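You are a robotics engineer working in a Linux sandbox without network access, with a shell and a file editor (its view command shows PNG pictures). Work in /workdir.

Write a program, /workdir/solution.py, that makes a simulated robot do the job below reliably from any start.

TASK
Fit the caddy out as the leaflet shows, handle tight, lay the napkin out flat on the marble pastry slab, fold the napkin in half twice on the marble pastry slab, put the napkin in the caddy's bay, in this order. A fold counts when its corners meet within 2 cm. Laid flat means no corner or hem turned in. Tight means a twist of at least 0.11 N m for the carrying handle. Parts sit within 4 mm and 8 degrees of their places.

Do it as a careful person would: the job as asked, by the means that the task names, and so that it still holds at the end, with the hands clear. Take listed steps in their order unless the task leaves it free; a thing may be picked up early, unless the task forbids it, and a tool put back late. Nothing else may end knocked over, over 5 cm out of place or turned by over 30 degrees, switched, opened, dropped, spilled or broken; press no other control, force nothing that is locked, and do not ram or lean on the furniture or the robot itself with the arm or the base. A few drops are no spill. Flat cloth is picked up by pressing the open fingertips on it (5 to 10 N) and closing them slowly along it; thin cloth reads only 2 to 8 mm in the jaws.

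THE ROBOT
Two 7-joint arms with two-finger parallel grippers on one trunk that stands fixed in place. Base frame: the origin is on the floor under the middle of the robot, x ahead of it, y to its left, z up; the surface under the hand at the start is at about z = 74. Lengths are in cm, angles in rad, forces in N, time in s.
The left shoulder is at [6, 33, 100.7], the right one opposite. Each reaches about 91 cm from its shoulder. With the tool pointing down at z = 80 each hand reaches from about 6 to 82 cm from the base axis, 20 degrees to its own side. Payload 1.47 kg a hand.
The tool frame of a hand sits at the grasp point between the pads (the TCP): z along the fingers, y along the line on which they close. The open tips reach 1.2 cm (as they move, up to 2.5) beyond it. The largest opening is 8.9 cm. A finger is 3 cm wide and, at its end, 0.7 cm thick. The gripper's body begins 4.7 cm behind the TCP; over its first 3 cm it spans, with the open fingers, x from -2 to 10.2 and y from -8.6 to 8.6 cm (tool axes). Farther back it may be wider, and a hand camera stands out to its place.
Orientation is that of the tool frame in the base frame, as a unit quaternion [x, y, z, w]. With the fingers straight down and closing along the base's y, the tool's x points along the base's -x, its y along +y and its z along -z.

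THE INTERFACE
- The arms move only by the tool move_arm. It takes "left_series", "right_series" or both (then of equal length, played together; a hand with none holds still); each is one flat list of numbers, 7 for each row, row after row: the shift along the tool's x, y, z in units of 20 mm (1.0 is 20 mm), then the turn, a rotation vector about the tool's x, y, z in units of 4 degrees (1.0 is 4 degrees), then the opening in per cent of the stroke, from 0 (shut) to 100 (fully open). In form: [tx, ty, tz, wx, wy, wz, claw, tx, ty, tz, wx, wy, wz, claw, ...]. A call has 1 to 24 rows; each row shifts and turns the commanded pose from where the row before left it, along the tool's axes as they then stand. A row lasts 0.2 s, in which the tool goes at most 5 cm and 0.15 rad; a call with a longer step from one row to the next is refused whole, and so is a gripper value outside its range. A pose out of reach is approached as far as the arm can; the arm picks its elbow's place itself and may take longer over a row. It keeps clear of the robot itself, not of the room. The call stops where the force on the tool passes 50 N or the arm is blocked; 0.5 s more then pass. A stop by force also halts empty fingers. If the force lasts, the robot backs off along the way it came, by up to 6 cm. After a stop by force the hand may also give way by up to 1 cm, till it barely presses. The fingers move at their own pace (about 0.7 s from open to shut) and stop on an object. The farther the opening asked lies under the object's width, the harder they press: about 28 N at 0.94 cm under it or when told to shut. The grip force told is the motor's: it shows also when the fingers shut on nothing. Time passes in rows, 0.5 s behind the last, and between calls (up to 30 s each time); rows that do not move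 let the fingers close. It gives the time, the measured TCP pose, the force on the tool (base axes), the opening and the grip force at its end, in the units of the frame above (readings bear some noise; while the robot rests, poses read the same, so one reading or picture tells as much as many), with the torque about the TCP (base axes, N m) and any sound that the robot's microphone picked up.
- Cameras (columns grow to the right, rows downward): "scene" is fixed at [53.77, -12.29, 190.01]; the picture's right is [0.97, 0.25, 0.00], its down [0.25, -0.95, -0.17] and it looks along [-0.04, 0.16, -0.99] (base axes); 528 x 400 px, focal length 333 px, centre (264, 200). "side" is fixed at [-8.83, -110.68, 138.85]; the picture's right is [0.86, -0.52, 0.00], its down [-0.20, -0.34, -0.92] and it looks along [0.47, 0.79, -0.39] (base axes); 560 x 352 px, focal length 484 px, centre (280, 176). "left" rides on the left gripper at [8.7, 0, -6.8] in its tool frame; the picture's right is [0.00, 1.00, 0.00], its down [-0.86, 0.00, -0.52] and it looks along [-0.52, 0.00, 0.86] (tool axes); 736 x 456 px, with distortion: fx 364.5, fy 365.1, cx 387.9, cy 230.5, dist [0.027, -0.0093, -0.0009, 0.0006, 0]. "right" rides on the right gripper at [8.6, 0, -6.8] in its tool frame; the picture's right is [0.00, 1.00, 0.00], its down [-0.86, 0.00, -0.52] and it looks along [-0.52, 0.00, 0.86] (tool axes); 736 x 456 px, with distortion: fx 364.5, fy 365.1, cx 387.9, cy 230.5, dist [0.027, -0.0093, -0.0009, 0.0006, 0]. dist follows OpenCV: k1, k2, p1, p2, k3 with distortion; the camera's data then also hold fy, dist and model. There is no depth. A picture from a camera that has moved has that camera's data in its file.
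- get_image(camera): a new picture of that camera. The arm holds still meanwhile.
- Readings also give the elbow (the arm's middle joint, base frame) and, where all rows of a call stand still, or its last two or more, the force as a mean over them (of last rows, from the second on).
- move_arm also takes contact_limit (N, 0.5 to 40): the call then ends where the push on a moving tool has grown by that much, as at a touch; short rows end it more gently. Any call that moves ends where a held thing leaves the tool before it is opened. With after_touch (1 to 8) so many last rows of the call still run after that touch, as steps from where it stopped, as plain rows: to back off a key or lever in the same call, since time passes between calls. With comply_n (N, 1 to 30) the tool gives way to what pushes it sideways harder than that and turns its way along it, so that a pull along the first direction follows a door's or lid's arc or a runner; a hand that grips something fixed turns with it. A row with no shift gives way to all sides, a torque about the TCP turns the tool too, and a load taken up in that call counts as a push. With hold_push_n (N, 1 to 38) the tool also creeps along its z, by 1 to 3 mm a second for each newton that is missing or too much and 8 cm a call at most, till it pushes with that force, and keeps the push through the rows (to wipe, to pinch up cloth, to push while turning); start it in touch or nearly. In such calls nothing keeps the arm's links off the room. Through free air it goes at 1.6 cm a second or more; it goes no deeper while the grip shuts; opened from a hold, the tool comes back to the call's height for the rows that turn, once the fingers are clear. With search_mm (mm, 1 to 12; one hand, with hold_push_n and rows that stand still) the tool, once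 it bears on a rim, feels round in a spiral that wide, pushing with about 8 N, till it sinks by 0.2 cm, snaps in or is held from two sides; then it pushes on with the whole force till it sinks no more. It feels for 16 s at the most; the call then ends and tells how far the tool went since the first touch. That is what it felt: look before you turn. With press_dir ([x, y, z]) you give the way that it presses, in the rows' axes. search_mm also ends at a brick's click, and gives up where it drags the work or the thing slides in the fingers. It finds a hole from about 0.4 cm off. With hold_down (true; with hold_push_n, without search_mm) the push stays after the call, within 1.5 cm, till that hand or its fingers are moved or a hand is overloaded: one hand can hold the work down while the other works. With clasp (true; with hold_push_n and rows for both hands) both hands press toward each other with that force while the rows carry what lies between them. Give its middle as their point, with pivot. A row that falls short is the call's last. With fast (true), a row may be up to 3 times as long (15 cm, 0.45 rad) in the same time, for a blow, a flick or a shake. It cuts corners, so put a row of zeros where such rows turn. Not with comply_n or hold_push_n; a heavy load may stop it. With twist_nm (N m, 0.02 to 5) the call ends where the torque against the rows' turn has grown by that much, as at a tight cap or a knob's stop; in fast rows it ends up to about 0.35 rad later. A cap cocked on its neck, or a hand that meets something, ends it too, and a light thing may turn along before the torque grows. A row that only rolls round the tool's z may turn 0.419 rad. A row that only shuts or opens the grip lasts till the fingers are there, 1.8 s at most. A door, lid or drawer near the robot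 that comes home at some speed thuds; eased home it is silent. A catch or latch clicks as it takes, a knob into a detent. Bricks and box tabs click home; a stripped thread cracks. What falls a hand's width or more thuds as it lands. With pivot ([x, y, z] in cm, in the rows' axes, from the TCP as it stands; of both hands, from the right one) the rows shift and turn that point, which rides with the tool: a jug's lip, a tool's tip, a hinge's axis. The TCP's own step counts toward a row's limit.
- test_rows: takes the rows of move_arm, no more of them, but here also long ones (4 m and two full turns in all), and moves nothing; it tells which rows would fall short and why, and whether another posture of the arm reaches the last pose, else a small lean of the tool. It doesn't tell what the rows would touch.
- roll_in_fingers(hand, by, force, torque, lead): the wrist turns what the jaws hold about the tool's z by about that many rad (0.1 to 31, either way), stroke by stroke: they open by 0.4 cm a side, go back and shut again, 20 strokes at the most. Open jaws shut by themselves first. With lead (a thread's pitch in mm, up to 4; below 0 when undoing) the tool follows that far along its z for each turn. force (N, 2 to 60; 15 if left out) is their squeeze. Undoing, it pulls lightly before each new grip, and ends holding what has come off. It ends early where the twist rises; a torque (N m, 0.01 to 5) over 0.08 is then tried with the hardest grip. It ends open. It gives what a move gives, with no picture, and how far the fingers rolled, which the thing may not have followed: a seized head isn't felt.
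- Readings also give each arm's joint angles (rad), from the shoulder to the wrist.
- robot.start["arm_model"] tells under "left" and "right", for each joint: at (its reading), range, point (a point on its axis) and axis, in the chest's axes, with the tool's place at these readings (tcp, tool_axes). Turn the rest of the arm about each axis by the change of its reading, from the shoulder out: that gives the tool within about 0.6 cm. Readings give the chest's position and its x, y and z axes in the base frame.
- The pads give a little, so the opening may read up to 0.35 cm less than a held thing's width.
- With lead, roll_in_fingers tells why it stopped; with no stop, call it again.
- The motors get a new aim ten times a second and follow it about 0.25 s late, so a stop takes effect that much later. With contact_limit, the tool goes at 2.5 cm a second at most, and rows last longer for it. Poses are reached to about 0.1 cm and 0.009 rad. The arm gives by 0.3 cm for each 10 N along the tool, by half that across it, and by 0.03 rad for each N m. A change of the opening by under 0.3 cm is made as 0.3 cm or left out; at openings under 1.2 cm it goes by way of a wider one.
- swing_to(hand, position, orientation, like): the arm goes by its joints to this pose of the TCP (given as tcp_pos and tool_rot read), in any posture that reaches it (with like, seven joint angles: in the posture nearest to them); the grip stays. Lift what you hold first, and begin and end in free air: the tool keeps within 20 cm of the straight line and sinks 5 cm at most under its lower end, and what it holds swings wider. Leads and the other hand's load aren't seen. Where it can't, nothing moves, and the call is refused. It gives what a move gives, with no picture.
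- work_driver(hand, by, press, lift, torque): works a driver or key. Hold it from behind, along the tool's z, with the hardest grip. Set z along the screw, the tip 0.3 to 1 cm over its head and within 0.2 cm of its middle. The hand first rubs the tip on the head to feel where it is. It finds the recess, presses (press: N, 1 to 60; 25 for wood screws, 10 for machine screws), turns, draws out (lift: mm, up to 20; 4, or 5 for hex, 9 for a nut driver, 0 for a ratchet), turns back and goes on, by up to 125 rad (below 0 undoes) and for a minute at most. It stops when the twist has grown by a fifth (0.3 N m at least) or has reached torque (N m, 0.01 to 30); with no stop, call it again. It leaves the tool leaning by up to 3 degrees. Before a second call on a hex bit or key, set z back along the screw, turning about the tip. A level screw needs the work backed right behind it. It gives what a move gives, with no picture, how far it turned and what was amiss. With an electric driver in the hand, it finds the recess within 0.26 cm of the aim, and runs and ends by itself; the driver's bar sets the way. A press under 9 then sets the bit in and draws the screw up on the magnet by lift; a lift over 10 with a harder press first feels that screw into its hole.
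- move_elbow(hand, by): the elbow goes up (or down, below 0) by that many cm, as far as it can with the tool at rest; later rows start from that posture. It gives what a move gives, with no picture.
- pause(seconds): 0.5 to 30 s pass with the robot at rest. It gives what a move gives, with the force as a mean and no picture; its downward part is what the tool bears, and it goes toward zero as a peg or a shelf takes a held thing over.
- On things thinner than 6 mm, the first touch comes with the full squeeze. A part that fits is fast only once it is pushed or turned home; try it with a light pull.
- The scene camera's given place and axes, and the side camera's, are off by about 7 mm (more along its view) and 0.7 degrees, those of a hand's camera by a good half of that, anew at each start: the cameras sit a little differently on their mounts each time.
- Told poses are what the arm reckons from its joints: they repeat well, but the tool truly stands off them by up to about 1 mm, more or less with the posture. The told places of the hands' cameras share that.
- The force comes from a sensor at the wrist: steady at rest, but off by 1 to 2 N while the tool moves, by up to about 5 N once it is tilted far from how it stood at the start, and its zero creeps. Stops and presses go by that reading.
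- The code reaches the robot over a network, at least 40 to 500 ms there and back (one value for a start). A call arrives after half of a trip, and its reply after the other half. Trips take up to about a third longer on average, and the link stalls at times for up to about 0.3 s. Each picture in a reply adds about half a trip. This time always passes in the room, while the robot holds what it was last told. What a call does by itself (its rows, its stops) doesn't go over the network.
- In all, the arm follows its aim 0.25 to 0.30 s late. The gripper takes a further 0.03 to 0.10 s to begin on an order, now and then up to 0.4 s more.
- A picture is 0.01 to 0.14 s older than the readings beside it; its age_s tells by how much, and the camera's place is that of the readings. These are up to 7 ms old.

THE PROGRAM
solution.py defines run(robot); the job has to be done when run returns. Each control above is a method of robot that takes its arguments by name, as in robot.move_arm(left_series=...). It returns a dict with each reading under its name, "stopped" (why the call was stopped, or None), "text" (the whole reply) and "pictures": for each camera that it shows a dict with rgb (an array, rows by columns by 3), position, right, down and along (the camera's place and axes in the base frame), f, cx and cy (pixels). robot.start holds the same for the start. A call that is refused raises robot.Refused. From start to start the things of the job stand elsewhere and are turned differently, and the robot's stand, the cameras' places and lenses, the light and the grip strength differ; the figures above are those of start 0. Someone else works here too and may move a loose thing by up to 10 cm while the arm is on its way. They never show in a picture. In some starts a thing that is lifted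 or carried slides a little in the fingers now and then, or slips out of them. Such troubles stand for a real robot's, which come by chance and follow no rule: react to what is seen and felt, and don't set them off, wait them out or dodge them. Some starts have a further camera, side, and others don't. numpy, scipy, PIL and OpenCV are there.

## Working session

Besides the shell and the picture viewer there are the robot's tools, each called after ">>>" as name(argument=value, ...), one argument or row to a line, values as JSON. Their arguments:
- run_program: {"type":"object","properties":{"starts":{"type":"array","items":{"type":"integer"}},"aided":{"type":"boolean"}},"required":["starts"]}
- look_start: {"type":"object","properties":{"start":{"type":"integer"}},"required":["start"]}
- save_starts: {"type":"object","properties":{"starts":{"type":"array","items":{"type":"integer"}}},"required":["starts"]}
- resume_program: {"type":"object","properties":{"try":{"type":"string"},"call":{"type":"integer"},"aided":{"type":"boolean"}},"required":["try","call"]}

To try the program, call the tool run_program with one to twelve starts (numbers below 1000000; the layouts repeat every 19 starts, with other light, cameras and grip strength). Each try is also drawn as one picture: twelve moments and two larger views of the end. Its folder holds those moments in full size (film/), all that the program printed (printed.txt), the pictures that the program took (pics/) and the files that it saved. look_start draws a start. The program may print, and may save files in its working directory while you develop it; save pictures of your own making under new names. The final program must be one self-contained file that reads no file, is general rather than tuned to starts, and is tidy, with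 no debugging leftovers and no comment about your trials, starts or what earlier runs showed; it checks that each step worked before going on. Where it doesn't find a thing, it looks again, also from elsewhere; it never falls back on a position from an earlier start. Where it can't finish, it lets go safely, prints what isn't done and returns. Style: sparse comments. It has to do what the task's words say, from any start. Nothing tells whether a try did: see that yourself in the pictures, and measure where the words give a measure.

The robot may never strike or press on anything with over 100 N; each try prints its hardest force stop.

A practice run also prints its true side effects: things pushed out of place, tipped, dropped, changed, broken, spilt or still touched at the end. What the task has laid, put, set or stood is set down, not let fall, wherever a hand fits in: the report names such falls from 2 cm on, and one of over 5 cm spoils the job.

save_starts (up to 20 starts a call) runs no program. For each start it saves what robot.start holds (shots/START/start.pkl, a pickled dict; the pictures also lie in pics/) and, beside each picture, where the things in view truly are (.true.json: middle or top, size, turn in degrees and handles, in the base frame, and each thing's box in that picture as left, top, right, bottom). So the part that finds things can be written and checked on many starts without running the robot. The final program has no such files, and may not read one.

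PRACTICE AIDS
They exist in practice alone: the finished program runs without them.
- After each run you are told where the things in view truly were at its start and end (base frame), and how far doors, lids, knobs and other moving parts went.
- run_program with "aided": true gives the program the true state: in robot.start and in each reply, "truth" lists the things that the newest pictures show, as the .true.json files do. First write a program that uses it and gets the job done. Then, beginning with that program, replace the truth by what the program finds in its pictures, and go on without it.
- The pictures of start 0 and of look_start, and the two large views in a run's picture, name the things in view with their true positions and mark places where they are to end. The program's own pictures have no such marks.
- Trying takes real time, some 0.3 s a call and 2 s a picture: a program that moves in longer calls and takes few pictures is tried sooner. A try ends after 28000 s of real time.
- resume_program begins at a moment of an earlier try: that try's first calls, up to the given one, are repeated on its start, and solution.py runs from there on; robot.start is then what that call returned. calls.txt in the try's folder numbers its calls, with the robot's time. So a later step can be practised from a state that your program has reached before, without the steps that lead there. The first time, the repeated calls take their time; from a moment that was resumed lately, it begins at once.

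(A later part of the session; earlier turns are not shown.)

>>> run_program(
  starts=[57,58,59,60,61,64,65,66,69,71,72,73],
  aided=true,
)

```text
start 57: the program ran to its end; ended at 481 s after 167 calls; force stops 0; side effects: none; picture: runs/012_start57/film.png
truly, at the start (base frame, cm): table caddy middle [49.7, 17.4, 75.9], turned -173.0 degrees; salt shaker middle [47.1, 45.4, 78.3], turned 26.0 degrees; pepper shaker middle [29.7, 27.0, 78.3], turned -6.0 degrees; toothpick holder middle [54.3, 36.6, 78.1], turned -55.0 degrees; mustard pot middle [40.3, 42.1, 77.1], turned 21.0 degrees; mustard pot lid middle [48.0, 36.5, 76.3], turned -90.0 degrees; carrying handle middle [54.0, 42.7, 81.1], turned -90.0 degrees; napkin middle [59.7, -26.4, 75.8], its own corners [[60.0, -35.2, 74.1], [51.9, -27.5, 74.2], [65.6, -15.0, 74.1], [74.9, -27.7, 74.1]], 31% lying open; marble pastry slab top [49.5, -19.5, 74.0], turned 90.0 degrees; caddy's bay top [49.3, 20.3, 75.6], turned -173.0 degrees; small maple board middle [43.5, 25.5, 74.5], turned -90.0 degrees; handle block middle [54.0, 42.7, 75.8], turned -90.0 degrees; caddy leaflet middle [80.1, 14.1, 87.3], turned -89.0 degrees
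truly, at the end (base frame, cm): table caddy middle [49.7, 17.4, 75.9], turned -173.0 degrees; salt shaker middle [47.1, 45.4, 78.3], turned 26.0 degrees; pepper shaker middle [29.7, 27.0, 78.3], turned -6.0 degrees; toothpick holder middle [54.3, 36.6, 78.1], turned -55.0 degrees; mustard pot middle [40.3, 42.1, 77.1], turned 21.0 degrees; mustard pot lid middle [48.0, 36.5, 76.3], turned -90.0 degrees; carrying handle middle [54.0, 42.7, 81.1], turned -90.0 degrees; napkin middle [49.2, 21.0, 76.2], its own corners [[55.8, 12.1, 75.7], [56.1, 12.3, 75.7], [59.9, 19.9, 75.6], [61.0, 21.2, 76.8]], 29% lying open; marble pastry slab top [49.5, -19.5, 74.0], turned 90.0 degrees; caddy's bay top [49.3, 20.3, 75.6], turned -173.0 degrees; handle block middle [54.0, 42.7, 75.8], turned -90.0 degrees; small maple board middle [43.5, 25.5, 74.5], turned -90.0 degrees

start 58: the program ran to its end; ended at 361 s after 122 calls; force stops 0; side effects: none; picture: runs/012_start58/film.png
truly, at the start (base frame, cm): table caddy middle [45.3, 9.7, 75.9], turned 100.0 degrees; salt shaker middle [32.1, 31.8, 78.3], turned -94.0 degrees; pepper shaker middle [45.2, 40.8, 78.3], turned -84.0 degrees; toothpick holder middle [46.7, 32.3, 78.1], turned -175.0 degrees; mustard pot middle [39.0, 41.3, 77.1], turned 57.0 degrees; mustard pot lid middle [52.0, 31.1, 76.3], turned -105.0 degrees; carrying handle middle [54.0, 37.1, 81.1], turned -94.0 degrees; napkin middle [63.1, -35.7, 76.1], its own corners [[63.4, -43.3, 74.1], [55.5, -37.3, 74.1], [71.4, -27.0, 74.1], [77.2, -37.8, 74.1]], 26% lying open; marble pastry slab top [49.5, -24.5, 74.0], turned 90.0 degrees; caddy's bay top [48.1, 10.2, 75.6], turned 100.0 degrees; small maple board middle [42.4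, 20.6, 74.5], turned -94.0 degrees; handle block middle [54.0, 37.1, 75.8], turned -94.0 degrees; caddy leaflet middle [78.8, 20.1, 87.3], turned -83.0 degrees
truly, at the end (base frame, cm): table caddy middle [45.3, 9.7, 75.9], turned 100.0 degrees; salt shaker middle [32.1, 31.8, 78.3], turned -94.0 degrees; pepper shaker middle [45.2, 40.8, 78.3], turned -84.0 degrees; toothpick holder middle [46.7, 32.3, 78.1], turned -175.0 degrees; mustard pot middle [39.0, 41.3, 77.1], turned 57.0 degrees; mustard pot lid middle [52.0, 31.1, 76.3], turned -105.0 degrees; carrying handle middle [54.0, 37.1, 81.1], turned -94.0 degrees; napkin middle [46.5, -19.7, 74.7], its own corners [[34.5, -10.6, 74.1], [33.4, -27.7, 74.8], [61.2, -31.8, 74.1], [64.5, -12.8, 74.1]], 63% lying open; marble pastry slab top [49.5, -24.5, 74.0], turned 90.0 degrees; caddy's bay top [48.1, 10.2, 75.6], turned 100.0 degrees; small maple board middle [42.4, 20.6, 74.5], turned -94.0 degrees

start 59: the program ran to its end; ended at 155 s after 58 calls; force stops 0; side effects: none; picture: runs/012_start59/film.png
truly, at the start (base frame, cm): table caddy middle [38.6, 17.5, 75.9], turned -87.0 degrees; salt shaker middle [24.8, 35.7, 78.3], turned 18.0 degrees; pepper shaker middle [26.4, 41.9, 78.3], turned -87.0 degrees; toothpick holder middle [34.2, 35.3, 78.1], turned -87.0 degrees; mustard pot middle [36.2, 44.1, 77.1], turned 36.0 degrees; mustard pot lid middle [49.3, 35.9, 76.3], turned -53.0 degrees; carrying handle middle [47.9, 42.6, 81.1], turned -87.0 degrees; napkin middle [60.8, -27.5, 75.7], its own corners [[59.4, -35.6, 74.1], [52.7, -26.3, 74.2], [69.6, -19.2, 74.1], [72.1, -32.3, 74.1]], 26% lying open; marble pastry slab top [44.5, -19.5, 74.0], turned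 90.0 degrees; caddy's bay top [35.7, 17.3, 75.6], turned -87.0 degrees; small maple board middle [38.2, 25.0, 74.5], turned -87.0 degrees; handle block middle [47.9, 42.6, 75.8], turned -87.0 degrees; caddy leaflet middle [73.3, 16.3, 87.3], turned -105.0 degrees
truly, at the end (base frame, cm): table caddy middle [38.6, 17.5, 75.9], turned -87.0 degrees; salt shaker middle [24.8, 35.7, 78.3], turned 18.0 degrees; pepper shaker middle [26.4, 41.9, 78.3], turned -87.0 degrees; toothpick holder middle [34.2, 35.3, 78.1], turned -87.0 degrees; mustard pot middle [36.2, 44.1, 77.1], turned 36.0 degrees; mustard pot lid middle [49.3, 35.9, 76.3], turned -53.0 degrees; carrying handle middle [47.9, 42.6, 81.1], turned -87.0 degrees; napkin middle [41.9, -24.8, 75.3], its own corners [[38.3, -4.2, 74.1], [34.5, -22.6, 74.1], [53.1, -34.8, 74.1], [41.6, -29.7, 74.0]], 35% lying open; marble pastry slab top [44.5, -19.5, 74.0], turned 90.0 degrees; caddy's bay top [35.7, 17.3, 75.6], turned -87.0 degrees

start 60: the program ran to its end; ended at 427 s after 150 calls; force stops 0; side effects: none; picture: runs/012_start60/film.png
truly, at the start (base frame, cm): table caddy middle [44.6, 7.5, 75.9], turned -173.0 degrees; salt shaker middle [35.9, 26.7, 78.3], turned -89.0 degrees; pepper shaker middle [37.4, 34.9, 78.3], turned -154.0 degrees; toothpick holder middle [43.4, 26.8, 78.1], turned -89.0 degrees; mustard pot middle [46.6, 35.6, 77.1], turned -142.0 degrees; mustard pot lid middle [51.4, 27.4, 76.3], turned -89.0 degrees; carrying handle middle [57.3, 33.7, 81.1], turned -89.0 degrees; napkin middle [66.4, -34.7, 75.9], its own corners [[65.9, -43.1, 74.1], [58.6, -34.5, 74.2], [72.8, -24.7, 74.1], [80.9, -35.9, 74.1]], 26% lying open; marble pastry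 slab top [54.5, -29.5, 74.0], turned 90.0 degrees; caddy's bay top [44.2, 10.4, 75.6], turned -173.0 degrees; small maple board middle [47.1, 16.4, 74.5], turned -89.0 degrees; handle block middle [57.3, 33.7, 75.8], turned -89.0 degrees; caddy leaflet middle [83.5, 3.3, 87.3], turned -93.0 degrees
truly, at the end (base frame, cm): table caddy middle [44.6, 7.5, 75.9], turned -173.0 degrees; salt shaker middle [35.9, 26.7, 78.3], turned -89.0 degrees; pepper shaker middle [37.4, 34.9, 78.3], turned -154.0 degrees; toothpick holder middle [43.4, 26.8, 78.1], turned -89.0 degrees; mustard pot middle [46.6, 35.6, 77.1], turned -142.0 degrees; mustard pot lid middle [51.4, 27.4, 76.3], turned -89.0 degrees; carrying handle middle [57.3, 33.7, 81.1], turned -89.0 degrees; napkin middle [55.1, -31.4, 74.1], its own corners [[75.2, -43.8, 74.1], [45.6, -48.5, 74.1], [36.1, -19.4, 74.1], [67.2, -11.6, 74.3]], 98% lying open; marble pastry slab top [54.5, -29.5, 74.0], turned 90.0 degrees; caddy's bay top [44.2, 10.4, 75.6], turned -173.0 degrees; small maple board middle [47.1, 16.4, 74.5], turned -89.0 degrees

start 61: the program ran to its end; ended at 179 s after 70 calls; force stops 0; side effects: supper napkin is still touched; picture: runs/012_start61/film.png
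truly, at the start (base frame, cm): table caddy middle [51.3, 6.4, 75.9], turned 1.0 degrees; salt shaker middle [36.4, 23.4, 78.3], turned 92.0 degrees; pepper shaker middle [34.2, 33.6, 78.3], turned 35.0 degrees; toothpick holder middle [48.7, 25.4, 78.1], turned 178.0 degrees; mustard pot middle [46.4, 34.8, 77.1], turned -83.0 degrees; mustard pot lid middle [59.8, 28.1, 76.3], turned 64.0 degrees; carrying handle middle [58.9, 36.1, 81.1], turned -83.0 degrees; napkin middle [68.9, -39.2, 75.9], its own corners [[66.8, -46.8, 74.1], [61.4, -36.4, 74.1], [77.5, -31.9, 74.1], [82.5, -45.1, 74.1]], 27% lying open; marble pastry slab top [54.5, -29.5, 74.0], turned 90.0 degrees; caddy's bay top [51.4, 3.5, 75.6], turned 1.0 degrees; small maple board middle [50.7, 17.7, 74.5], turned -83.0 degrees
truly, at the end (base frame, cm): table caddy middle [51.3, 6.4, 75.9], turned 1.0 degrees; salt shaker middle [36.4, 23.4, 78.3], turned 92.0 degrees; pepper shaker middle [34.2, 33.6, 78.3], turned 35.0 degrees; toothpick holder middle [48.7, 25.4, 78.1], turned 178.0 degrees; mustard pot middle [46.4, 34.8, 77.1], turned -83.0 degrees; mustard pot lid middle [59.8, 28.1, 76.3], turned 64.0 degrees; carrying handle middle [58.9, 36.1, 81.1], turned -83.0 degrees; napkin middle [52.2, -34.5, 74.7], its own corners [[32.1, -24.0, 75.8], [62.1, -19.6, 74.5], [61.7, -51.6, 76.1], [62.9, -33.2, 74.1]], 51% lying open; marble pastry slab top [54.5, -29.5, 74.0], turned 90.0 degrees; caddy's bay top [51.4, 3.5, 75.6], turned 1.0 degrees

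start 64: the program ran to its end; ended at 265 s after 89 calls; force stops 0; side effects: none; picture: runs/012_start64/film.png
truly, at the start (base frame, cm): table caddy middle [47.2, 14.4, 75.9], turned -84.0 degrees; salt shaker middle [34.3, 31.0, 78.3], turned -84.0 degrees; pepper shaker middle [30.7, 39.8, 78.3], turned -6.0 degrees; toothpick holder middle [41.7, 31.9, 78.1], turned -84.0 degrees; mustard pot middle [39.7, 43.3, 76.8], turned -59.0 degrees; mustard pot lid middle [47.3, 32.2, 76.3], turned 81.0 degrees; carrying handle middle [54.9, 40.1, 81.1], turned -84.0 degrees; napkin middle [62.0, -26.4, 75.8], its own corners [[63.5, -34.1, 74.1], [54.9, -27.7, 74.2], [68.2, -15.8, 74.1], [76.1, -28.1, 74.1]], 28% lying open; marble pastry slab top [49.5, -24.5, 74.0], turned 90.0 degrees; caddy's bay top [44.4, 14.1, 75.6], turned -84.0 degrees; handle block middle [54.9, 40.1, 75.8], turned -84.0 degrees; small maple board middle [46.4, 21.8, 74.5], turned -84.0 degrees; caddy leaflet middle [78.4, 22.2, 87.3], turned -91.0 degrees
truly, at the end (base frame, cm): table caddy middle [47.2, 14.4, 75.9], turned -84.0 degrees; salt shaker middle [34.3, 31.0, 78.3], turned -84.0 degrees; pepper shaker middle [30.7, 39.8, 78.3], turned -6.0 degrees; toothpick holder middle [41.7, 31.9, 78.1], turned -84.0 degrees; mustard pot middle [39.7, 43.3, 76.8], turned -59.0 degrees; mustard pot lid middle [47.3, 32.2, 76.3], turned 81.0 degrees; carrying handle middle [54.9, 40.1, 81.1], turned -84.0 degrees; napkin middle [59.9, -20.4, 75.4], its own corners [[64.5, 0.6, 74.1], [61.0, -17.7, 74.3], [61.2, -30.6, 74.1], [52.0, -28.8, 74.1]], 27% lying open; marble pastry slab top [49.5, -24.5, 74.0], turned 90.0 degrees; caddy's bay top [44.4, 14.1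, 75.6], turned -84.0 degrees; handle block middle [54.9, 40.1, 75.8], turned -84.0 degrees; small maple board middle [46.4, 21.8, 74.5], turned -84.0 degrees

start 65: the program ran to its end; ended at 367 s after 131 calls; force stops 0; side effects: none; picture: runs/012_start65/film.png
truly, at the start (base frame, cm): table caddy middle [48.4, 14.5, 75.9], turned -90.0 degrees; salt shaker middle [34.9, 33.4, 78.3], turned 70.0 degrees; pepper shaker middle [35.2, 39.0, 78.3], turned -15.0 degrees; toothpick holder middle [44.8, 32.5, 78.1], turned -90.0 degrees; mustard pot middle [49.6, 41.0, 77.1], turned 70.0 degrees; mustard pot lid middle [52.8, 33.1, 76.3], turned -90.0 degrees; carrying handle middle [58.8, 39.3, 81.1], turned -90.0 degrees; napkin middle [73.9, -25.0, 75.8], its own corners [[74.3, -32.3, 74.1], [66.1, -25.9, 74.2], [80.7, -14.0, 74.1], [88.1, -28.7, 74.1]], 31% lying open; marble pastry slab top [54.5, -24.5, 74.0], turned 90.0 degrees; caddy's bay top [45.5, 14.5, 75.6], turned -90.0 degrees; small maple board middle [48.4, 22.0, 74.5], turned -90.0 degrees; handle block middle [58.8, 39.3, 75.8], turned -90.0 degrees
truly, at the end (base frame, cm): table caddy middle [48.4, 14.5, 75.9], turned -90.0 degrees; salt shaker middle [34.9, 33.4, 78.3], turned 70.0 degrees; pepper shaker middle [35.2, 39.0, 78.3], turned -15.0 degrees; toothpick holder middle [44.8, 32.5, 78.1], turned -90.0 degrees; mustard pot middle [49.6, 41.0, 77.1], turned 70.0 degrees; mustard pot lid middle [52.8, 33.1, 76.3], turned -90.0 degrees; carrying handle middle [58.8, 39.3, 81.1], turned -90.0 degrees; napkin middle [65.5, -27.1, 75.3], its own corners [[65.2, -40.7, 75.3], [66.6, -14.5, 74.8], [71.5, -11.1, 74.1], [58.1, -39.3, 74.1]], 26% lying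 open; marble pastry slab top [54.5, -24.5, 74.0], turned 90.0 degrees; caddy's bay top [45.5, 14.5, 75.6], turned -90.0 degrees; handle block middle [58.8, 39.3, 75.8], turned -90.0 degrees; small maple board middle [48.4, 22.0, 74.5], turned -90.0 degrees

start 66: the program ran to its end; ended at 288 s after 105 calls; force stops 0; side effects: none; picture: runs/012_start66/film.png
truly, at the start (base frame, cm): table caddy middle [35.1, 9.3, 75.9], turned 0.0 degrees; salt shaker middle [25.7, 36.2, 78.3], turned -76.0 degrees; pepper shaker middle [42.1, 40.8, 78.3], turned 6.0 degrees; toothpick holder middle [34.5, 30.5, 78.1], turned 94.0 degrees; mustard pot middle [35.6, 40.7, 77.1], turned -106.0 degrees; mustard pot lid middle [45.7, 31.7, 76.3], turned 170.0 degrees; carrying handle middle [47.3, 38.5, 81.1], turned -92.0 degrees; napkin middle [63.8, -27.5, 76.0], its own corners [[59.7, -34.3, 74.1], [55.5, -25.1, 74.1], [72.1, -19.6, 74.1], [77.9, -32.3, 74.1]], 27% lying open; marble pastry slab top [44.5, -24.5, 74.0], turned 90.0 degrees; caddy's bay top [35.2, 6.4, 75.6], turned 0.0 degrees; small maple board middle [36.3, 21.6, 74.5], turned -92.0 degrees; handle block middle [47.3, 38.5, 75.8], turned -92.0 degrees; caddy leaflet middle [69.4, 9.3, 87.3], turned -88.0 degrees
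truly, at the end (base frame, cm): table caddy middle [35.1, 9.3, 75.9], turned 0.0 degrees; salt shaker middle [25.7, 36.2, 78.3], turned -76.0 degrees; pepper shaker middle [42.1, 40.8, 78.3], turned 6.0 degrees; toothpick holder middle [34.5, 30.5, 78.1], turned 94.0 degrees; mustard pot middle [35.6, 40.7, 77.1], turned -106.0 degrees; mustard pot lid middle [45.7, 31.7, 76.3], turned 170.0 degrees; carrying handle middle [47.3, 38.5, 81.1], turned -92.0 degrees; napkin middle [42.7, -28.8, 74.9], its own corners [[31.7, -14.0, 74.1], [61.2, -23.6, 74.6], [48.4, -35.3, 74.3], [34.7, -20.1, 74.4]], 52% lying open; marble pastry slab top [44.5, -24.5, 74.0], turned 90.0 degrees; caddy's bay top [35.2, 6.4, 75.6], turned 0.0 degrees

start 69: the program ran to its end; ended at 269 s after 118 calls; force stops 0; side effects: none; picture: runs/012_start69/film.png
truly, at the start (base frame, cm): table caddy middle [40.6, 22.9, 75.9], turned -80.0 degrees; salt shaker middle [41.0, 47.6, 78.3], turned 129.0 degrees; pepper shaker middle [24.9, 47.6, 78.3], turned -71.0 degrees; toothpick holder middle [35.7, 40.3, 78.1], turned 139.0 degrees; mustard pot middle [34.4, 47.2, 77.1], turned -80.0 degrees; mustard pot lid middle [41.9, 41.8, 76.3], turned -80.0 degrees; carrying handle middle [46.8, 49.0, 81.1], turned -80.0 degrees; napkin middle [61.8, -22.1, 75.9], its own corners [[59.6, -30.0, 74.1], [53.8, -21.3, 74.1], [71.2, -15.5, 74.1], [76.1, -23.8, 74.1]], 26% lying open; marble pastry slab top [44.5, -14.5, 74.0], turned 90.0 degrees; caddy's bay top [37.8, 22.4, 75.6], turned -80.0 degrees; small maple board middle [39.3, 30.2, 74.5], turned -80.0 degrees; handle block middle [46.8, 49.0, 75.8], turned -80.0 degrees; caddy leaflet middle [74.6, 29.6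, 87.3], turned -76.0 degrees
truly, at the end (base frame, cm): table caddy middle [40.6, 22.9, 75.9], turned -80.0 degrees; salt shaker middle [41.0, 47.6, 78.3], turned 129.0 degrees; pepper shaker middle [24.9, 47.6, 78.3], turned -71.0 degrees; toothpick holder middle [35.7, 40.3, 78.1], turned 139.0 degrees; mustard pot middle [34.4, 47.2, 77.1], turned -80.0 degrees; mustard pot lid middle [41.9, 41.8, 76.3], turned -80.0 degrees; carrying handle middle [46.8, 49.0, 81.1], turned -80.0 degrees; napkin middle [39.0, -14.7, 75.0], its own corners [[51.4, -26.7, 74.1], [43.8, -18.2, 74.1], [23.3, -5.8, 74.1], [42.6, -0.8, 74.1]], 48% lying open; marble pastry slab top [44.5, -14.5, 74.0], turned 90.0 degrees; caddy's bay top [37.8, 22.4, 75.6], turned -80.0 degrees; small maple board middle [39.3, 30.2, 74.5], turned -80.0 degrees

start 71: the program ran to its end; ended at 171 s after 65 calls; force stops 0; side effects: none; picture: runs/012_start71/film.png
truly, at the start (base frame, cm): table caddy middle [38.6, 19.2, 75.9], turned 13.0 degrees; salt shaker middle [38.2, 49.7, 78.3], turned 101.0 degrees; pepper shaker middle [24.3, 47.6, 78.3], turned 57.0 degrees; toothpick holder middle [50.0, 40.3, 78.1], turned 29.0 degrees; mustard pot middle [31.2, 48.4, 77.1], turned -142.0 degrees; mustard pot lid middle [43.0, 41.5, 76.3], turned -90.0 degrees; carrying handle middle [49.0, 47.7, 81.1], turned -90.0 degrees; napkin middle [55.6, -21.2, 76.0], its own corners [[53.0, -27.9, 74.1], [48.3, -19.3, 74.1], [66.0, -17.5, 74.1], [64.4, -31.9, 74.1]], 28% lying open; marble pastry slab top [44.5, -14.5, 74.0], turned 90.0 degrees; caddy's bay top [39.3, 16.4, 75.6], turned 13.0 degrees; small maple board middle [38.5, 30.5, 74.5], turned -90.0 degrees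; caddy leaflet middle [67.1, 25.3, 87.3], turned -92.0 degrees; handle block middle [49.0, 47.7, 75.8], turned -90.0 degrees
truly, at the end (base frame, cm): table caddy middle [38.6, 19.2, 75.9], turned 13.0 degrees; salt shaker middle [38.2, 49.7, 78.3], turned 101.0 degrees; pepper shaker middle [24.3, 47.6, 78.3], turned 57.0 degrees; toothpick holder middle [50.0, 40.3, 78.1], turned 29.0 degrees; mustard pot middle [31.2, 48.4, 77.1], turned -142.0 degrees; mustard pot lid middle [43.0, 41.5, 76.3], turned -90.0 degrees; carrying handle middle [49.0, 47.7, 81.1], turned -90.0 degrees; napkin middle [51.3, -26.7, 74.5], its own corners [[38.4, -26.2, 74.1], [48.0, -9.2, 74.4], [73.7, -28.9, 74.9], [49.5, -17.1, 74.1]], 57% lying open; marble pastry slab top [44.5, -14.5, 74.0], turned 90.0 degrees; caddy's bay top [39.3, 16.4, 75.6], turned 13.0 degrees

start 72: the program ran to its end; ended at 447 s after 163 calls; force stops 0; side effects: none; picture: runs/012_start72/film.png
truly, at the start (base frame, cm): table caddy middle [53.6, 9.5, 75.9], turned 94.0 degrees; salt shaker middle [47.3, 39.7, 78.3], turned -95.0 degrees; pepper shaker middle [66.3, 31.5, 78.3], turned 93.0 degrees; toothpick holder middle [53.0, 27.4, 78.1], turned 171.0 degrees; mustard pot middle [54.8, 40.1, 77.1], turned -76.0 degrees; mustard pot lid middle [58.0, 32.4, 76.3], turned -89.0 degrees; carrying handle middle [63.8, 38.7, 81.1], turned -89.0 degrees; napkin middle [72.0, -31.6, 76.1], its own corners [[70.2, -39.1, 74.1], [64.5, -30.5, 74.2], [80.4, -25.0, 74.1], [83.6, -37.1, 74.1]], 27% lying open; marble pastry slab top [59.5, -24.5, 74.0], turned 90.0 degrees; caddy's bay top [56.4, 9.6, 75.6], turned 94.0 degrees; small maple board middle [53.8, 21.3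, 74.5], turned -89.0 degrees; handle block middle [63.8, 38.7, 75.8], turned -89.0 degrees
truly, at the end (base frame, cm): table caddy middle [53.6, 9.5, 75.9], turned 94.0 degrees; salt shaker middle [47.3, 39.7, 78.3], turned -95.0 degrees; pepper shaker middle [66.3, 31.5, 78.3], turned 93.0 degrees; toothpick holder middle [53.0, 27.4, 78.1], turned 171.0 degrees; mustard pot middle [54.8, 40.1, 77.1], turned -76.0 degrees; mustard pot lid middle [58.0, 32.4, 76.3], turned -89.0 degrees; carrying handle middle [63.8, 38.7, 81.1], turned -89.0 degrees; napkin middle [60.5, -26.2, 74.8], its own corners [[56.5, -6.3, 74.1], [78.2, -23.5, 74.1], [67.0, -46.5, 74.1], [46.5, -28.0, 74.1]], 63% lying open; marble pastry slab top [59.5, -24.5, 74.0], turned 90.0 degrees; caddy's bay top [56.4, 9.6, 75.6], turned 94.0 degrees

start 73: the program ran to its end; ended at 153 s after 71 calls; force stops 0; side effects: supper napkin is still touched; picture: runs/012_start73/film.png
truly, at the start (base frame, cm): table caddy middle [40.4, 9.4, 75.9], turned -81.0 degrees; salt shaker middle [40.2, 35.6, 78.3], turned -103.0 degrees; pepper shaker middle [24.0, 28.4, 78.3], turned -59.0 degrees; toothpick holder middle [34.1, 26.6, 78.1], turned -81.0 degrees; mustard pot middle [32.1, 35.7, 77.1], turned 132.0 degrees; mustard pot lid middle [40.1, 28.1, 76.3], turned 27.0 degrees; carrying handle middle [46.9, 35.5, 81.1], turned -81.0 degrees; napkin middle [60.4, -38.0, 75.9], its own corners [[58.6, -47.1, 74.1], [52.5, -35.7, 74.1], [67.3, -26.0, 74.1], [75.4, -39.7, 74.1]], 29% lying open; marble pastry slab top [44.5, -29.5, 74.0], turned 90.0 degrees; caddy's bay top [37.5, 9.0, 75.6], turned -81.0 degrees; small maple board middle [39.2, 16.8, 74.5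], turned -81.0 degrees; caddy leaflet middle [72.5, 6.1, 87.3], turned -94.0 degrees; handle block middle [46.9, 35.5, 75.8], turned -81.0 degrees
truly, at the end (base frame, cm): table caddy middle [40.4, 9.4, 75.9], turned -81.0 degrees; salt shaker middle [40.2, 35.6, 78.3], turned -103.0 degrees; pepper shaker middle [24.0, 28.4, 78.3], turned -59.0 degrees; toothpick holder middle [34.1, 26.6, 78.1], turned -81.0 degrees; mustard pot middle [32.1, 35.7, 77.1], turned 132.0 degrees; mustard pot lid middle [40.1, 28.1, 76.3], turned 27.0 degrees; carrying handle middle [46.9, 35.5, 81.1], turned -81.0 degrees; napkin middle [46.3, -38.8, 75.2], its own corners [[29.9, -31.6, 74.1], [33.8, -37.2, 74.0], [60.7, -45.6, 74.1], [51.7, -37.5, 74.1]], 29% lying open; marble pastry slab top [44.5, -29.5, 74.0], turned 90.0 degrees; caddy's bay top [37.5, 9.0, 75.6], turned -81.0 degrees
```

```bash
cd /workdir; for s in 57 58 59 60 61 64 65 66 69 71 72 73; do echo == $s; grep -v "survey\|caddy \|LOOK\|pinch\|hang\|laid\|release" runs/012_start$s/log.txt | cut -c1-170 | grep -v '^  File "/\|^    ' ; done
```

```text
== 57
[54/91] LAY tip [57.66, -36.01] -60 0.0 ['right'] to [-17.73, -15.74] 225 cpu 5.98
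[103/263] LAY chord [39.26, -26.13] -211 30.59 ['right', 'left'] to [1.63, -12.33] 255 cpu 3.15
[156/404] LAY part [44.03, -15.81] 104 24.35 ['right', 'left'] to [-0.33, 16.5] 90 cpu 2.95
[204/493] LAY hem [38.24, -16.39] -174 28.79 ['right', 'left'] to [-16.5, -1.01] 180 cpu 1.66
[252/600] LAY hem [47.2, -35.6] -92 27.39 ['right', 'left'] to [-4.99, -14.5] 270 cpu 2.73
[265/610]   ! left hand out of reach, approached as far as the arm can: row 20 (row 20: the arm would meet the other arm; short by 3.3 cm and 0.017 rad)
[265/610] HALT a pose is out of reach
[274/623] LAY hem [47.04, -5.93] 88 28.55 ['right', 'left'] to [-4.01, 16.5] 90 cpu 2.81
[331/740] LAY fold [44.74, -17.17] 88 29.07 ['left', 'right'] to [1.61, 9.0] 75 cpu 4.82
[384/872] LAY fold [49.4, -16.67] 165 12.56 ['right', 'left'] to [-16.4, 7.0] 180 cpu 6.36
[436/1044] LAY stow [32.83, -12.4] 185 12.96 ['right', 'left'] to [-7.56, 38.81] 187 cpu 0.12
== 58
[58/88] LAY tip [74.24, -35.89] -23 0.0 ['right'] to [25.06, -10.39] 330 cpu 1.28
[82/170] LAY tip [68.78, -25.31] 88 0.0 ['right'] to [-17.71, -16.75] 225 cpu 1.25
[129/324] LAY chord [38.71, -30.67] -221 24.53 ['right', 'left'] to [-11.52, -1.51] 210 cpu 0.84
[177/456] LAY chord [38.12, -25.17] -150 25.25 ['right', 'left'] to [-11.34, -1.82] 210 cpu 7.28
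[233/583] LAY part [39.28, -12.99] 109 17.04 ['right', 'left'] to [-18.51, 2.96] 180 cpu 2.89
[271/695]   ! right hand out of reach, approached as far as the arm can: row 19 (row 19: the arm would meet the robot's body; short by 1.2 cm and 0.017 rad)
[271/695] HALT a pose is out of reach
[284/719] LAY chord [46.45, -28.64] -93 26.29 ['right', 'left'] to [3.72, -11.89] 255 cpu 3.56
[296/732]   ! left hand out of reach, approached as far as the arm can: row 16 (row 16: the arm would meet the other arm; short by 4.1 cm and 0.017 rad)
[296/732] HALT a pose is out of reach
[305/746] LAY chord [46.53, -28.76] -92 26.19 ['right', 'left'] to [3.77, -11.9] 255 cpu 1.68
[315/757]   ! left hand out of reach, approached as far as the arm can: row 15 (row 15: the arm would meet the other arm; short by 1.2 cm and 0.0 rad)
[315/757] HALT a pose is out of reach
[324/770] LAY tip [33.71, -27.9] -142 0.0 ['right'] to [-17.71, -16.75] 225 cpu 2.95
[348/826] LAY part [45.29, -28.99] -93 21.18 ['right', 'left'] to [-12.02, 0.0] 195 cpu 5.06
[361/843]   ! left hand out of reach, approached as far as the arm can: row 15 (row 15: the arm would meet the other arm; short by 3.0 cm and 0.017 rad)
[361/843] HALT a pose is out of reach
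Traceback (most recent call last):
  File "solution.py", line 1987, in run
  File "solution.py", line 1889, in spread

== 59
[58/89] LAY tip [68.31, -18.88] 78 0.0 ['right'] to [-14.75, -17.72] 225 cpu 1.29
[106/303] LAY chord [34.09, -27.83] -212 22.88 ['right', 'left'] to [-1.79, -10.94] 240 cpu 11.33
[153/433]   ! left hand out of reach, approached as far as the arm can: row 5 (row 5: the arm would meet the other arm; short by 1.2 cm and 0.0 rad)
[153/433] HALT a pose is out of reach
[155/437]   ! left hand out of reach, approached as far as the arm can: row 3 (row 3: the arm would meet the other arm; short by 3.0 cm and 0.0 rad)
Traceback (most recent call last):
  File "solution.py", line 1987, in run
  File "solution.py", line 1884, in spread
  File "solution.py", line 1945, in look
  File "solution.py", line 1663, in look
  File "solution.py", line 664, in reach
  File "solution.py", line 661, in travel
  File "solution.py", line 402, in go
  File "solution.py", line 398, in move
<run_path>.Halted: a pose is out of reach

== 60
[50/90] LAY tip [77.83, -34.19] -17 0.0 ['right'] to [16.7, -16.76] 315 cpu 5.29
[88/216] LAY part [44.34, -24.95] -179 10.75 ['right', 'left'] to [-15.35, 4.1] 195 cpu 4.06
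[134/326] LAY part [48.78, -16.77] 105 22.26 ['right', 'left'] to [-18.49, 3.4] 180 cpu 0.82
[176/421] LAY part [35.52, -27.61] 178 24.91 ['right', 'left'] to [-18.5, -2.01] 180 cpu 3.68
[221/502] LAY hem [35.55, -30.88] 180 27.02 ['right', 'left'] to [-17.5, 1.03] 180 cpu 0.77
[264/583] LAY hem [35.85, -28.16] 178 28.54 ['right', 'left'] to [-17.5, 1.03] 180 cpu 0.79
[310/681] LAY hem [35.75, -28.34] 178 28.95 ['right', 'left'] to [-17.5, 1.03] 180 cpu 0.86
[350/768] LAY hem [35.83, -28.66] 178 29.0 ['right', 'left'] to [-17.5, 1.03] 180 cpu 0.81
[391/859] LAY part [36.02, -25.92] 177 24.37 ['right', 'left'] to [-13.61, -2.48] 195 cpu 0.84
Traceback (most recent call last):
  File "solution.py", line 1987, in run
  File "solution.py", line 1889, in spread

== 61
[49/85] LAY tip [76.88, -30.83] 63 0.0 ['right'] to [16.76, -16.7] 315 cpu 1.37
[91/254] LAY chord [59.62, -35.55] -135 34.11 ['right', 'left'] to [-11.12, -3.66] 210 cpu 6.24
[140/377] LAY chord [41.61, -33.2] -154 32.48 ['right', 'left'] to [-8.04, -7.32] 225 cpu 4.57
[178/493]   ! left hand out of reach, approached as far as the arm can: row 1 (row 1: the arm would meet the other arm; short by 0.6 cm and 0.0 rad)
[178/493] HALT a pose is out of reach
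[179/496]   ! left hand out of reach, approached as far as the arm can: row 1 (row 1: the arm would meet the other arm; short by 3.3 cm and 0.0 rad)
Traceback (most recent call last):
  File "solution.py", line 1987, in run
  File "solution.py", line 1884, in spread
  File "solution.py", line 1945, in look
  File "solution.py", line 1663, in look
  File "solution.py", line 664, in reach
  File "solution.py", line 661, in travel
  File "solution.py", line 402, in go
  File "solution.py", line 398, in move
<run_path>.Halted: a pose is out of reach

== 64
[59/87] LAY tip [66.06, -14.67] 96 0.0 ['right'] to [-17.74, -15.73] 225 cpu 1.34
[106/285] LAY chord [39.36, -30.82] -221 25.65 ['right', 'left'] to [-13.69, -5.78] 180 cpu 1.64
[156/423] LAY chord [46.09, -29.1] -37 32.92 ['left', 'right'] to [13.68, -2.15] 0 cpu 3.36
[182/483]   ! right hand out of reach, approached as far as the arm can: row 9 (row 9: joint 6, 7 at its end (1 is at the shoulder); short by 1.9 cm and 0.035 rad)
[182/483] HALT a pose is out of reach
[202/533] LAY chord [37.66, -28.04] -214 30.59 ['right', 'left'] to [-14.33, 1.63] 195 cpu 2.53
[234/630]   ! right hand out of reach, approached as far as the arm can: row 16 (row 16: joint 1, 6 at its end (1 is at the shoulder); short by 1.3 cm and 0.035 rad)
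[234/630] HALT a pose is out of reach
[264/712]   ! right hand out of reach, approached as far as the arm can: row 7 (row 7: joint 1, 6 at its end (1 is at the shoulder); short by 2.1 cm and 0.017 rad)
Traceback (most recent call last):
  File "solution.py", line 1987, in run
  File "solution.py", line 1884, in spread
  File "solution.py", line 1945, in look
  File "solution.py", line 1668, in look
  File "solution.py", line 667, in view
  File "solution.py", line 664, in reach
  File "solution.py", line 661, in travel
  File "solution.py", line 402, in go
  File "solution.py", line 398, in move
<run_path>.Halted: a pose is out of reach

== 65
[52/88] LAY tip [70.76, -33.21] -125 0.0 ['right'] to [-6.41, -17.05] 240 cpu 3.18
[92/240] LAY part [59.37, -19.16] 11 18.68 ['left', 'right'] to [1.16, 18.5] 90 cpu 1.11
[124/329]   ! right hand out of reach, approached as far as the arm can: row 8 (row 8: the arm is stretched; short by 1.0 cm and 0.0 rad)
[136/347] LAY part [54.81, -30.66] -101 23.61 ['right', 'left'] to [-3.35, -13.31] 255 cpu 2.23
[147/356]   ! left hand out of reach, approached as far as the arm can: row 18 (row 18: the arm would meet the other arm; short by 4.1 cm and 0.035 rad)
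[147/356] HALT a pose is out of reach
[156/368] LAY part [45.89, -18.73] 162 19.45 ['right', 'left'] to [-8.78, 18.5] 90 cpu 1.97
[200/471] LAY part [37.21, -16.57] -171 21.58 ['right', 'left'] to [-17.5, 3.7] 180 cpu 0.9
[249/582] LAY chord [37.46, -22.89] -181 26.88 ['right', 'left'] to [-19.68, -5.17] 180 cpu 2.96
[276/641]   ! right hand out of reach, approached as far as the arm can: row 15 (row 15: joint 6 at its end (1 is at the shoulder); short by 1.4 cm and 0.0 rad)
[276/641] HALT a pose is out of reach
[301/722] LAY chord [56.7, -26.43] -197 28.95 ['right', 'left'] to [-15.68, -4.14] 180 cpu 4.19
[329/813]   ! right hand out of reach, approached as far as the arm can: row 11 (row 11: joint 6 at its end (1 is at the shoulder); short by 2.4 cm and 0.017 rad)
[329/813] HALT a pose is out of reach
[351/927] LAY chord [64.59, -28.18] -184 26.83 ['right', 'left'] to [-11.68, -5.2] 180 cpu 2.36
[356/932]   ! right hand out of reach, approached as far as the arm can: row 6 (row 6: joint 6, 7 at its end (1 is at the shoulder); short by 1.0 cm and 0.052 rad)
[356/932] HALT a pose is out of reach
[360/936]   ! right hand out of reach, approached as far as the arm can: row 7 (row 7: joint 1, 6 at its end (1 is at the shoulder); short by 0.4 cm and 0.017 rad)
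[361/941] LAY chord [64.65, -28.02] -184 26.71 ['right', 'left'] to [-6.25, -10.73] 240 cpu 1.92
[367/947]   ! right hand out of reach, approached as far as the arm can: row 14 (row 14: joint 6 at its end (1 is at the shoulder); short by 2.4 cm and 0.14 rad)
[367/947] HALT a pose is out of reach
Traceback (most recent call last):
  File "solution.py", line 1987, in run
  File "solution.py", line 1889, in spread

== 66
[56/94] LAY tip [75.04, -30.01] -31 0.0 ['right'] to [16.72, -17.74] 315 cpu 3.51
[100/235] LAY chord [50.27, -36.34] -121 26.24 ['right', 'left'] to [0.72, -15.9] 255 cpu 4.61
[113/249]   ! left hand out of reach, approached as far as the arm can: row 17 (row 17: the arm would meet the other arm; short by 0.9 cm and 0.017 rad)
[113/249] HALT a pose is out of reach
[122/264] LAY chord [50.36, -36.4] -121 25.87 ['right', 'left'] to [-6.63, -10.51] 240 cpu 4.44
[136/280]   ! left hand out of reach, approached as far as the arm can: row 18 (row 18: the arm would meet the other arm; short by 3.0 cm and 0.035 rad)
[136/280] HALT a pose is out of reach
[145/294] LAY chord [49.99, -33.05] -131 30.55 ['right', 'left'] to [-1.36, -15.34] 255 cpu 3.43
[174/360]   ! left hand out of reach, approached as far as the arm can: row 8 (row 8: the arm would meet the other arm; short by 0.6 cm and 0.0 rad)
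[174/360] HALT a pose is out of reach
[199/419] LAY tip [39.83, -9.71] 108 0.0 ['right'] to [-17.05, -16.41] 210 cpu 4.5
[248/549] LAY chord [34.31, -30.78] -223 26.41 ['right', 'left'] to [-6.39, -10.64] 240 cpu 1.33
[284/654]   ! left hand out of reach, approached as far as the arm can: row 19 (row 19: the arm would meet the other arm; short by 0.7 cm and 0.0 rad)
[284/654] HALT a pose is out of reach
[288/666]   ! left hand out of reach, approached as far as the arm can: row 4 (row 4: the arm would meet the other arm; short by 0.6 cm and 0.0 rad)
Traceback (most recent call last):
  File "solution.py", line 1987, in run
  File "solution.py", line 1888, in spread
  File "solution.py", line 1875, in attempt
  File "solution.py", line 1861, in put_down
  File "solution.py", line 398, in move
<run_path>.Halted: a pose is out of reach

== 69
[49/77] LAY tip [73.22, -22.28] -17 0.0 ['right'] to [15.71, 16.75] 45 cpu 1.35
[71/149] LAY tip [74.13, -22.81] -12 0.0 ['right'] to [15.71, 16.75] 45 cpu 1.31
[92/201] LAY tip [74.66, -23.07] -16 0.0 ['right'] to [15.71, 16.75] 45 cpu 1.31
[113/243] LAY tip [56.96, -30.03] -60 0.0 ['right'] to [-17.71, -13.75] 225 cpu 1.28
[143/347]   ! right hand out of reach, approached as far as the arm can: row 4 (row 4: the arm would meet the robot's body; short by 0.3 cm and 0.0 rad)
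[144/349]   ! right hand out of reach, approached as far as the arm can: row 1 (row 1: the arm would meet the robot's body; short by 1.2 cm and 0.0 rad)
[144/349] HALT a pose is out of reach
[150/361] LAY chord [40.44, -18.73] -50 34.38 ['right', 'left'] to [8.43, -12.68] 270 cpu 3.44
[162/377]   ! left hand out of reach, approached as far as the arm can: row 18 (row 18: the arm would meet the other arm; short by 2.9 cm and 0.105 rad)
[162/377] HALT a pose is out of reach
[171/394] LAY chord [40.49, -18.77] -50 34.6 ['right', 'left'] to [7.79, -12.61] 285 cpu 3.45
[183/408]   ! left hand out of reach, approached as far as the arm can: row 16 (row 16: the arm would meet the other arm; short by 1.3 cm and 0.0 rad)
[183/408] HALT a pose is out of reach
[192/421] LAY chord [40.61, -18.71] -50 34.31 ['right', 'left'] to [8.47, -12.68] 270 cpu 0.88
[202/435]   ! left hand out of reach, approached as far as the arm can: row 18 (row 18: the arm would meet the other arm; short by 1.8 cm and 0.07 rad)
[202/435] HALT a pose is out of reach
[211/452] LAY chord [42.06, -12.32] -248 25.06 ['right', 'left'] to [-11.39, -1.73] 210 cpu 2.17
[258/576] LAY chord [32.49, -17.55] -144 25.87 ['right', 'left'] to [-9.95, 3.89] 195 cpu 2.32
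[269/586]   ! left hand out of reach, approached as far as the arm can: row 14 (row 14: the arm would meet the other arm; short by 2.7 cm and 0.052 rad)
[269/586] HALT a pose is out of reach
Traceback (most recent call last):
  File "solution.py", line 1987, in run
  File "solution.py", line 1889, in spread

== 71
[60/96] LAY tip [65.06, -14.52] 60 0.0 ['right'] to [25.03, -12.45] 330 cpu 1.15
[104/245] LAY chord [57.42, -25.27] -100 25.98 ['right', 'left'] to [2.83, -14.94] 255 cpu 3.75
[117/258]   ! left hand out of reach, approached as far as the arm can: row 17 (row 17: the arm would meet the other arm; short by 0.4 cm and 0.0 rad)
[117/258] HALT a pose is out of reach
[127/272] LAY chord [55.85, -23.93] -104 29.43 ['right', 'left'] to [9.87, -17.69] 270 cpu 2.57
[169/382]   ! left hand out of reach, approached as far as the arm can: row 6 (row 6: the arm would meet the other arm; short by 0.4 cm and 0.0 rad)
[169/382] HALT a pose is out of reach
[170/384]   ! left hand out of reach, approached as far as the arm can: row 1 (row 1: the arm would meet the other arm; short by 3.0 cm and 0.0 rad)
[171/386]   ! left hand out of reach, approached as far as the arm can: row 1 (row 1: the arm would meet the other arm; short by 3.0 cm and 0.14 rad)
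Traceback (most recent call last):
  File "solution.py", line 1987, in run
  File "solution.py", line 1884, in spread
  File "solution.py", line 1945, in look
  File "solution.py", line 1663, in look
  File "solution.py", line 664, in reach
  File "solution.py", line 661, in travel
  File "solution.py", line 402, in go
  File "solution.py", line 398, in move
<run_path>.Halted: a pose is out of reach

== 72
[49/79] LAY tip [66.01, -39.08] -147 0.0 ['right'] to [-17.72, -16.75] 225 cpu 4.88
[87/268] LAY chord [42.87, -33.03] -204 20.55 ['right', 'left'] to [-1.74, -13.52] 240 cpu 4.52
[140/432] LAY part [47.83, -24.67] -180 11.75 ['right', 'left'] to [-20.51, 9.61] 180 cpu 3.04
[190/547] LAY part [38.56, -15.94] -176 14.4 ['right', 'left'] to [-17.51, 5.28] 180 cpu 4.37
[237/657] LAY tip [42.33, -11.5] 141 0.0 ['right'] to [-17.72, -16.75] 225 cpu 8.26
[280/761] LAY part [43.95, -32.16] 155 20.38 ['right', 'left'] to [-20.5, 5.29] 180 cpu 0.81
[327/893] LAY part [38.8, -20.72] -178 16.78 ['right', 'left'] to [-17.5, 4.1] 180 cpu 2.44
[388/1084] LAY chord [55.28, -24.67] -69 30.44 ['right', 'left'] to [-3.77, -14.09] 255 cpu 2.52
[398/1095]   ! left hand out of reach, approached as far as the arm can: row 16 (row 16: the arm would meet the other arm; short by 2.9 cm and 0.0 rad)
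[398/1095] HALT a pose is out of reach
[405/1110] LAY chord [41.89, -19.35] -184 21.54 ['right', 'left'] to [-2.17, -13.27] 240 cpu 3.77
Traceback (most recent call last):
  File "solution.py", line 1987, in run
  File "solution.py", line 1889, in spread

== 73
[59/94] LAY tip [65.13, -26.37] 93 0.0 ['right'] to [-16.44, -17.03] 240 cpu 2.57
[110/303] LAY chord [31.93, -35.75] -210 27.21 ['right', 'left'] to [3.24, -11.77] 255 cpu 5.97
[148/433]   ! left hand out of reach, approached as far as the arm can: row 20 (row 20: the arm would meet the other arm; short by 1.3 cm and 0.017 rad)
[151/445]   ! left hand out of reach, approached as far as the arm can: row 6 (row 6: the arm is stretched; short by 0.0 cm and 0.0 rad)
[152/449]   ! left hand out of reach, approached as far as the arm can: row 1 (row 1: the arm would meet the other arm; short by 1.7 cm and 0.0 rad)
[152/449] HALT a pose is out of reach
[153/452]   ! left hand out of reach, approached as far as the arm can: row 1 (row 1: the arm would meet the other arm; short by 3.8 cm and 0.0 rad)
Traceback (most recent call last):
  File "solution.py", line 1987, in run
  File "solution.py", line 1884, in spread
  File "solution.py", line 1945, in look
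  File "solution.py", line 1663, in look
  File "solution.py", line 664, in reach
  File "solution.py", line 661, in travel
  File "solution.py", line 402, in go
  File "solution.py", line 398, in move
<run_path>.Halted: a pose is out of reach
```

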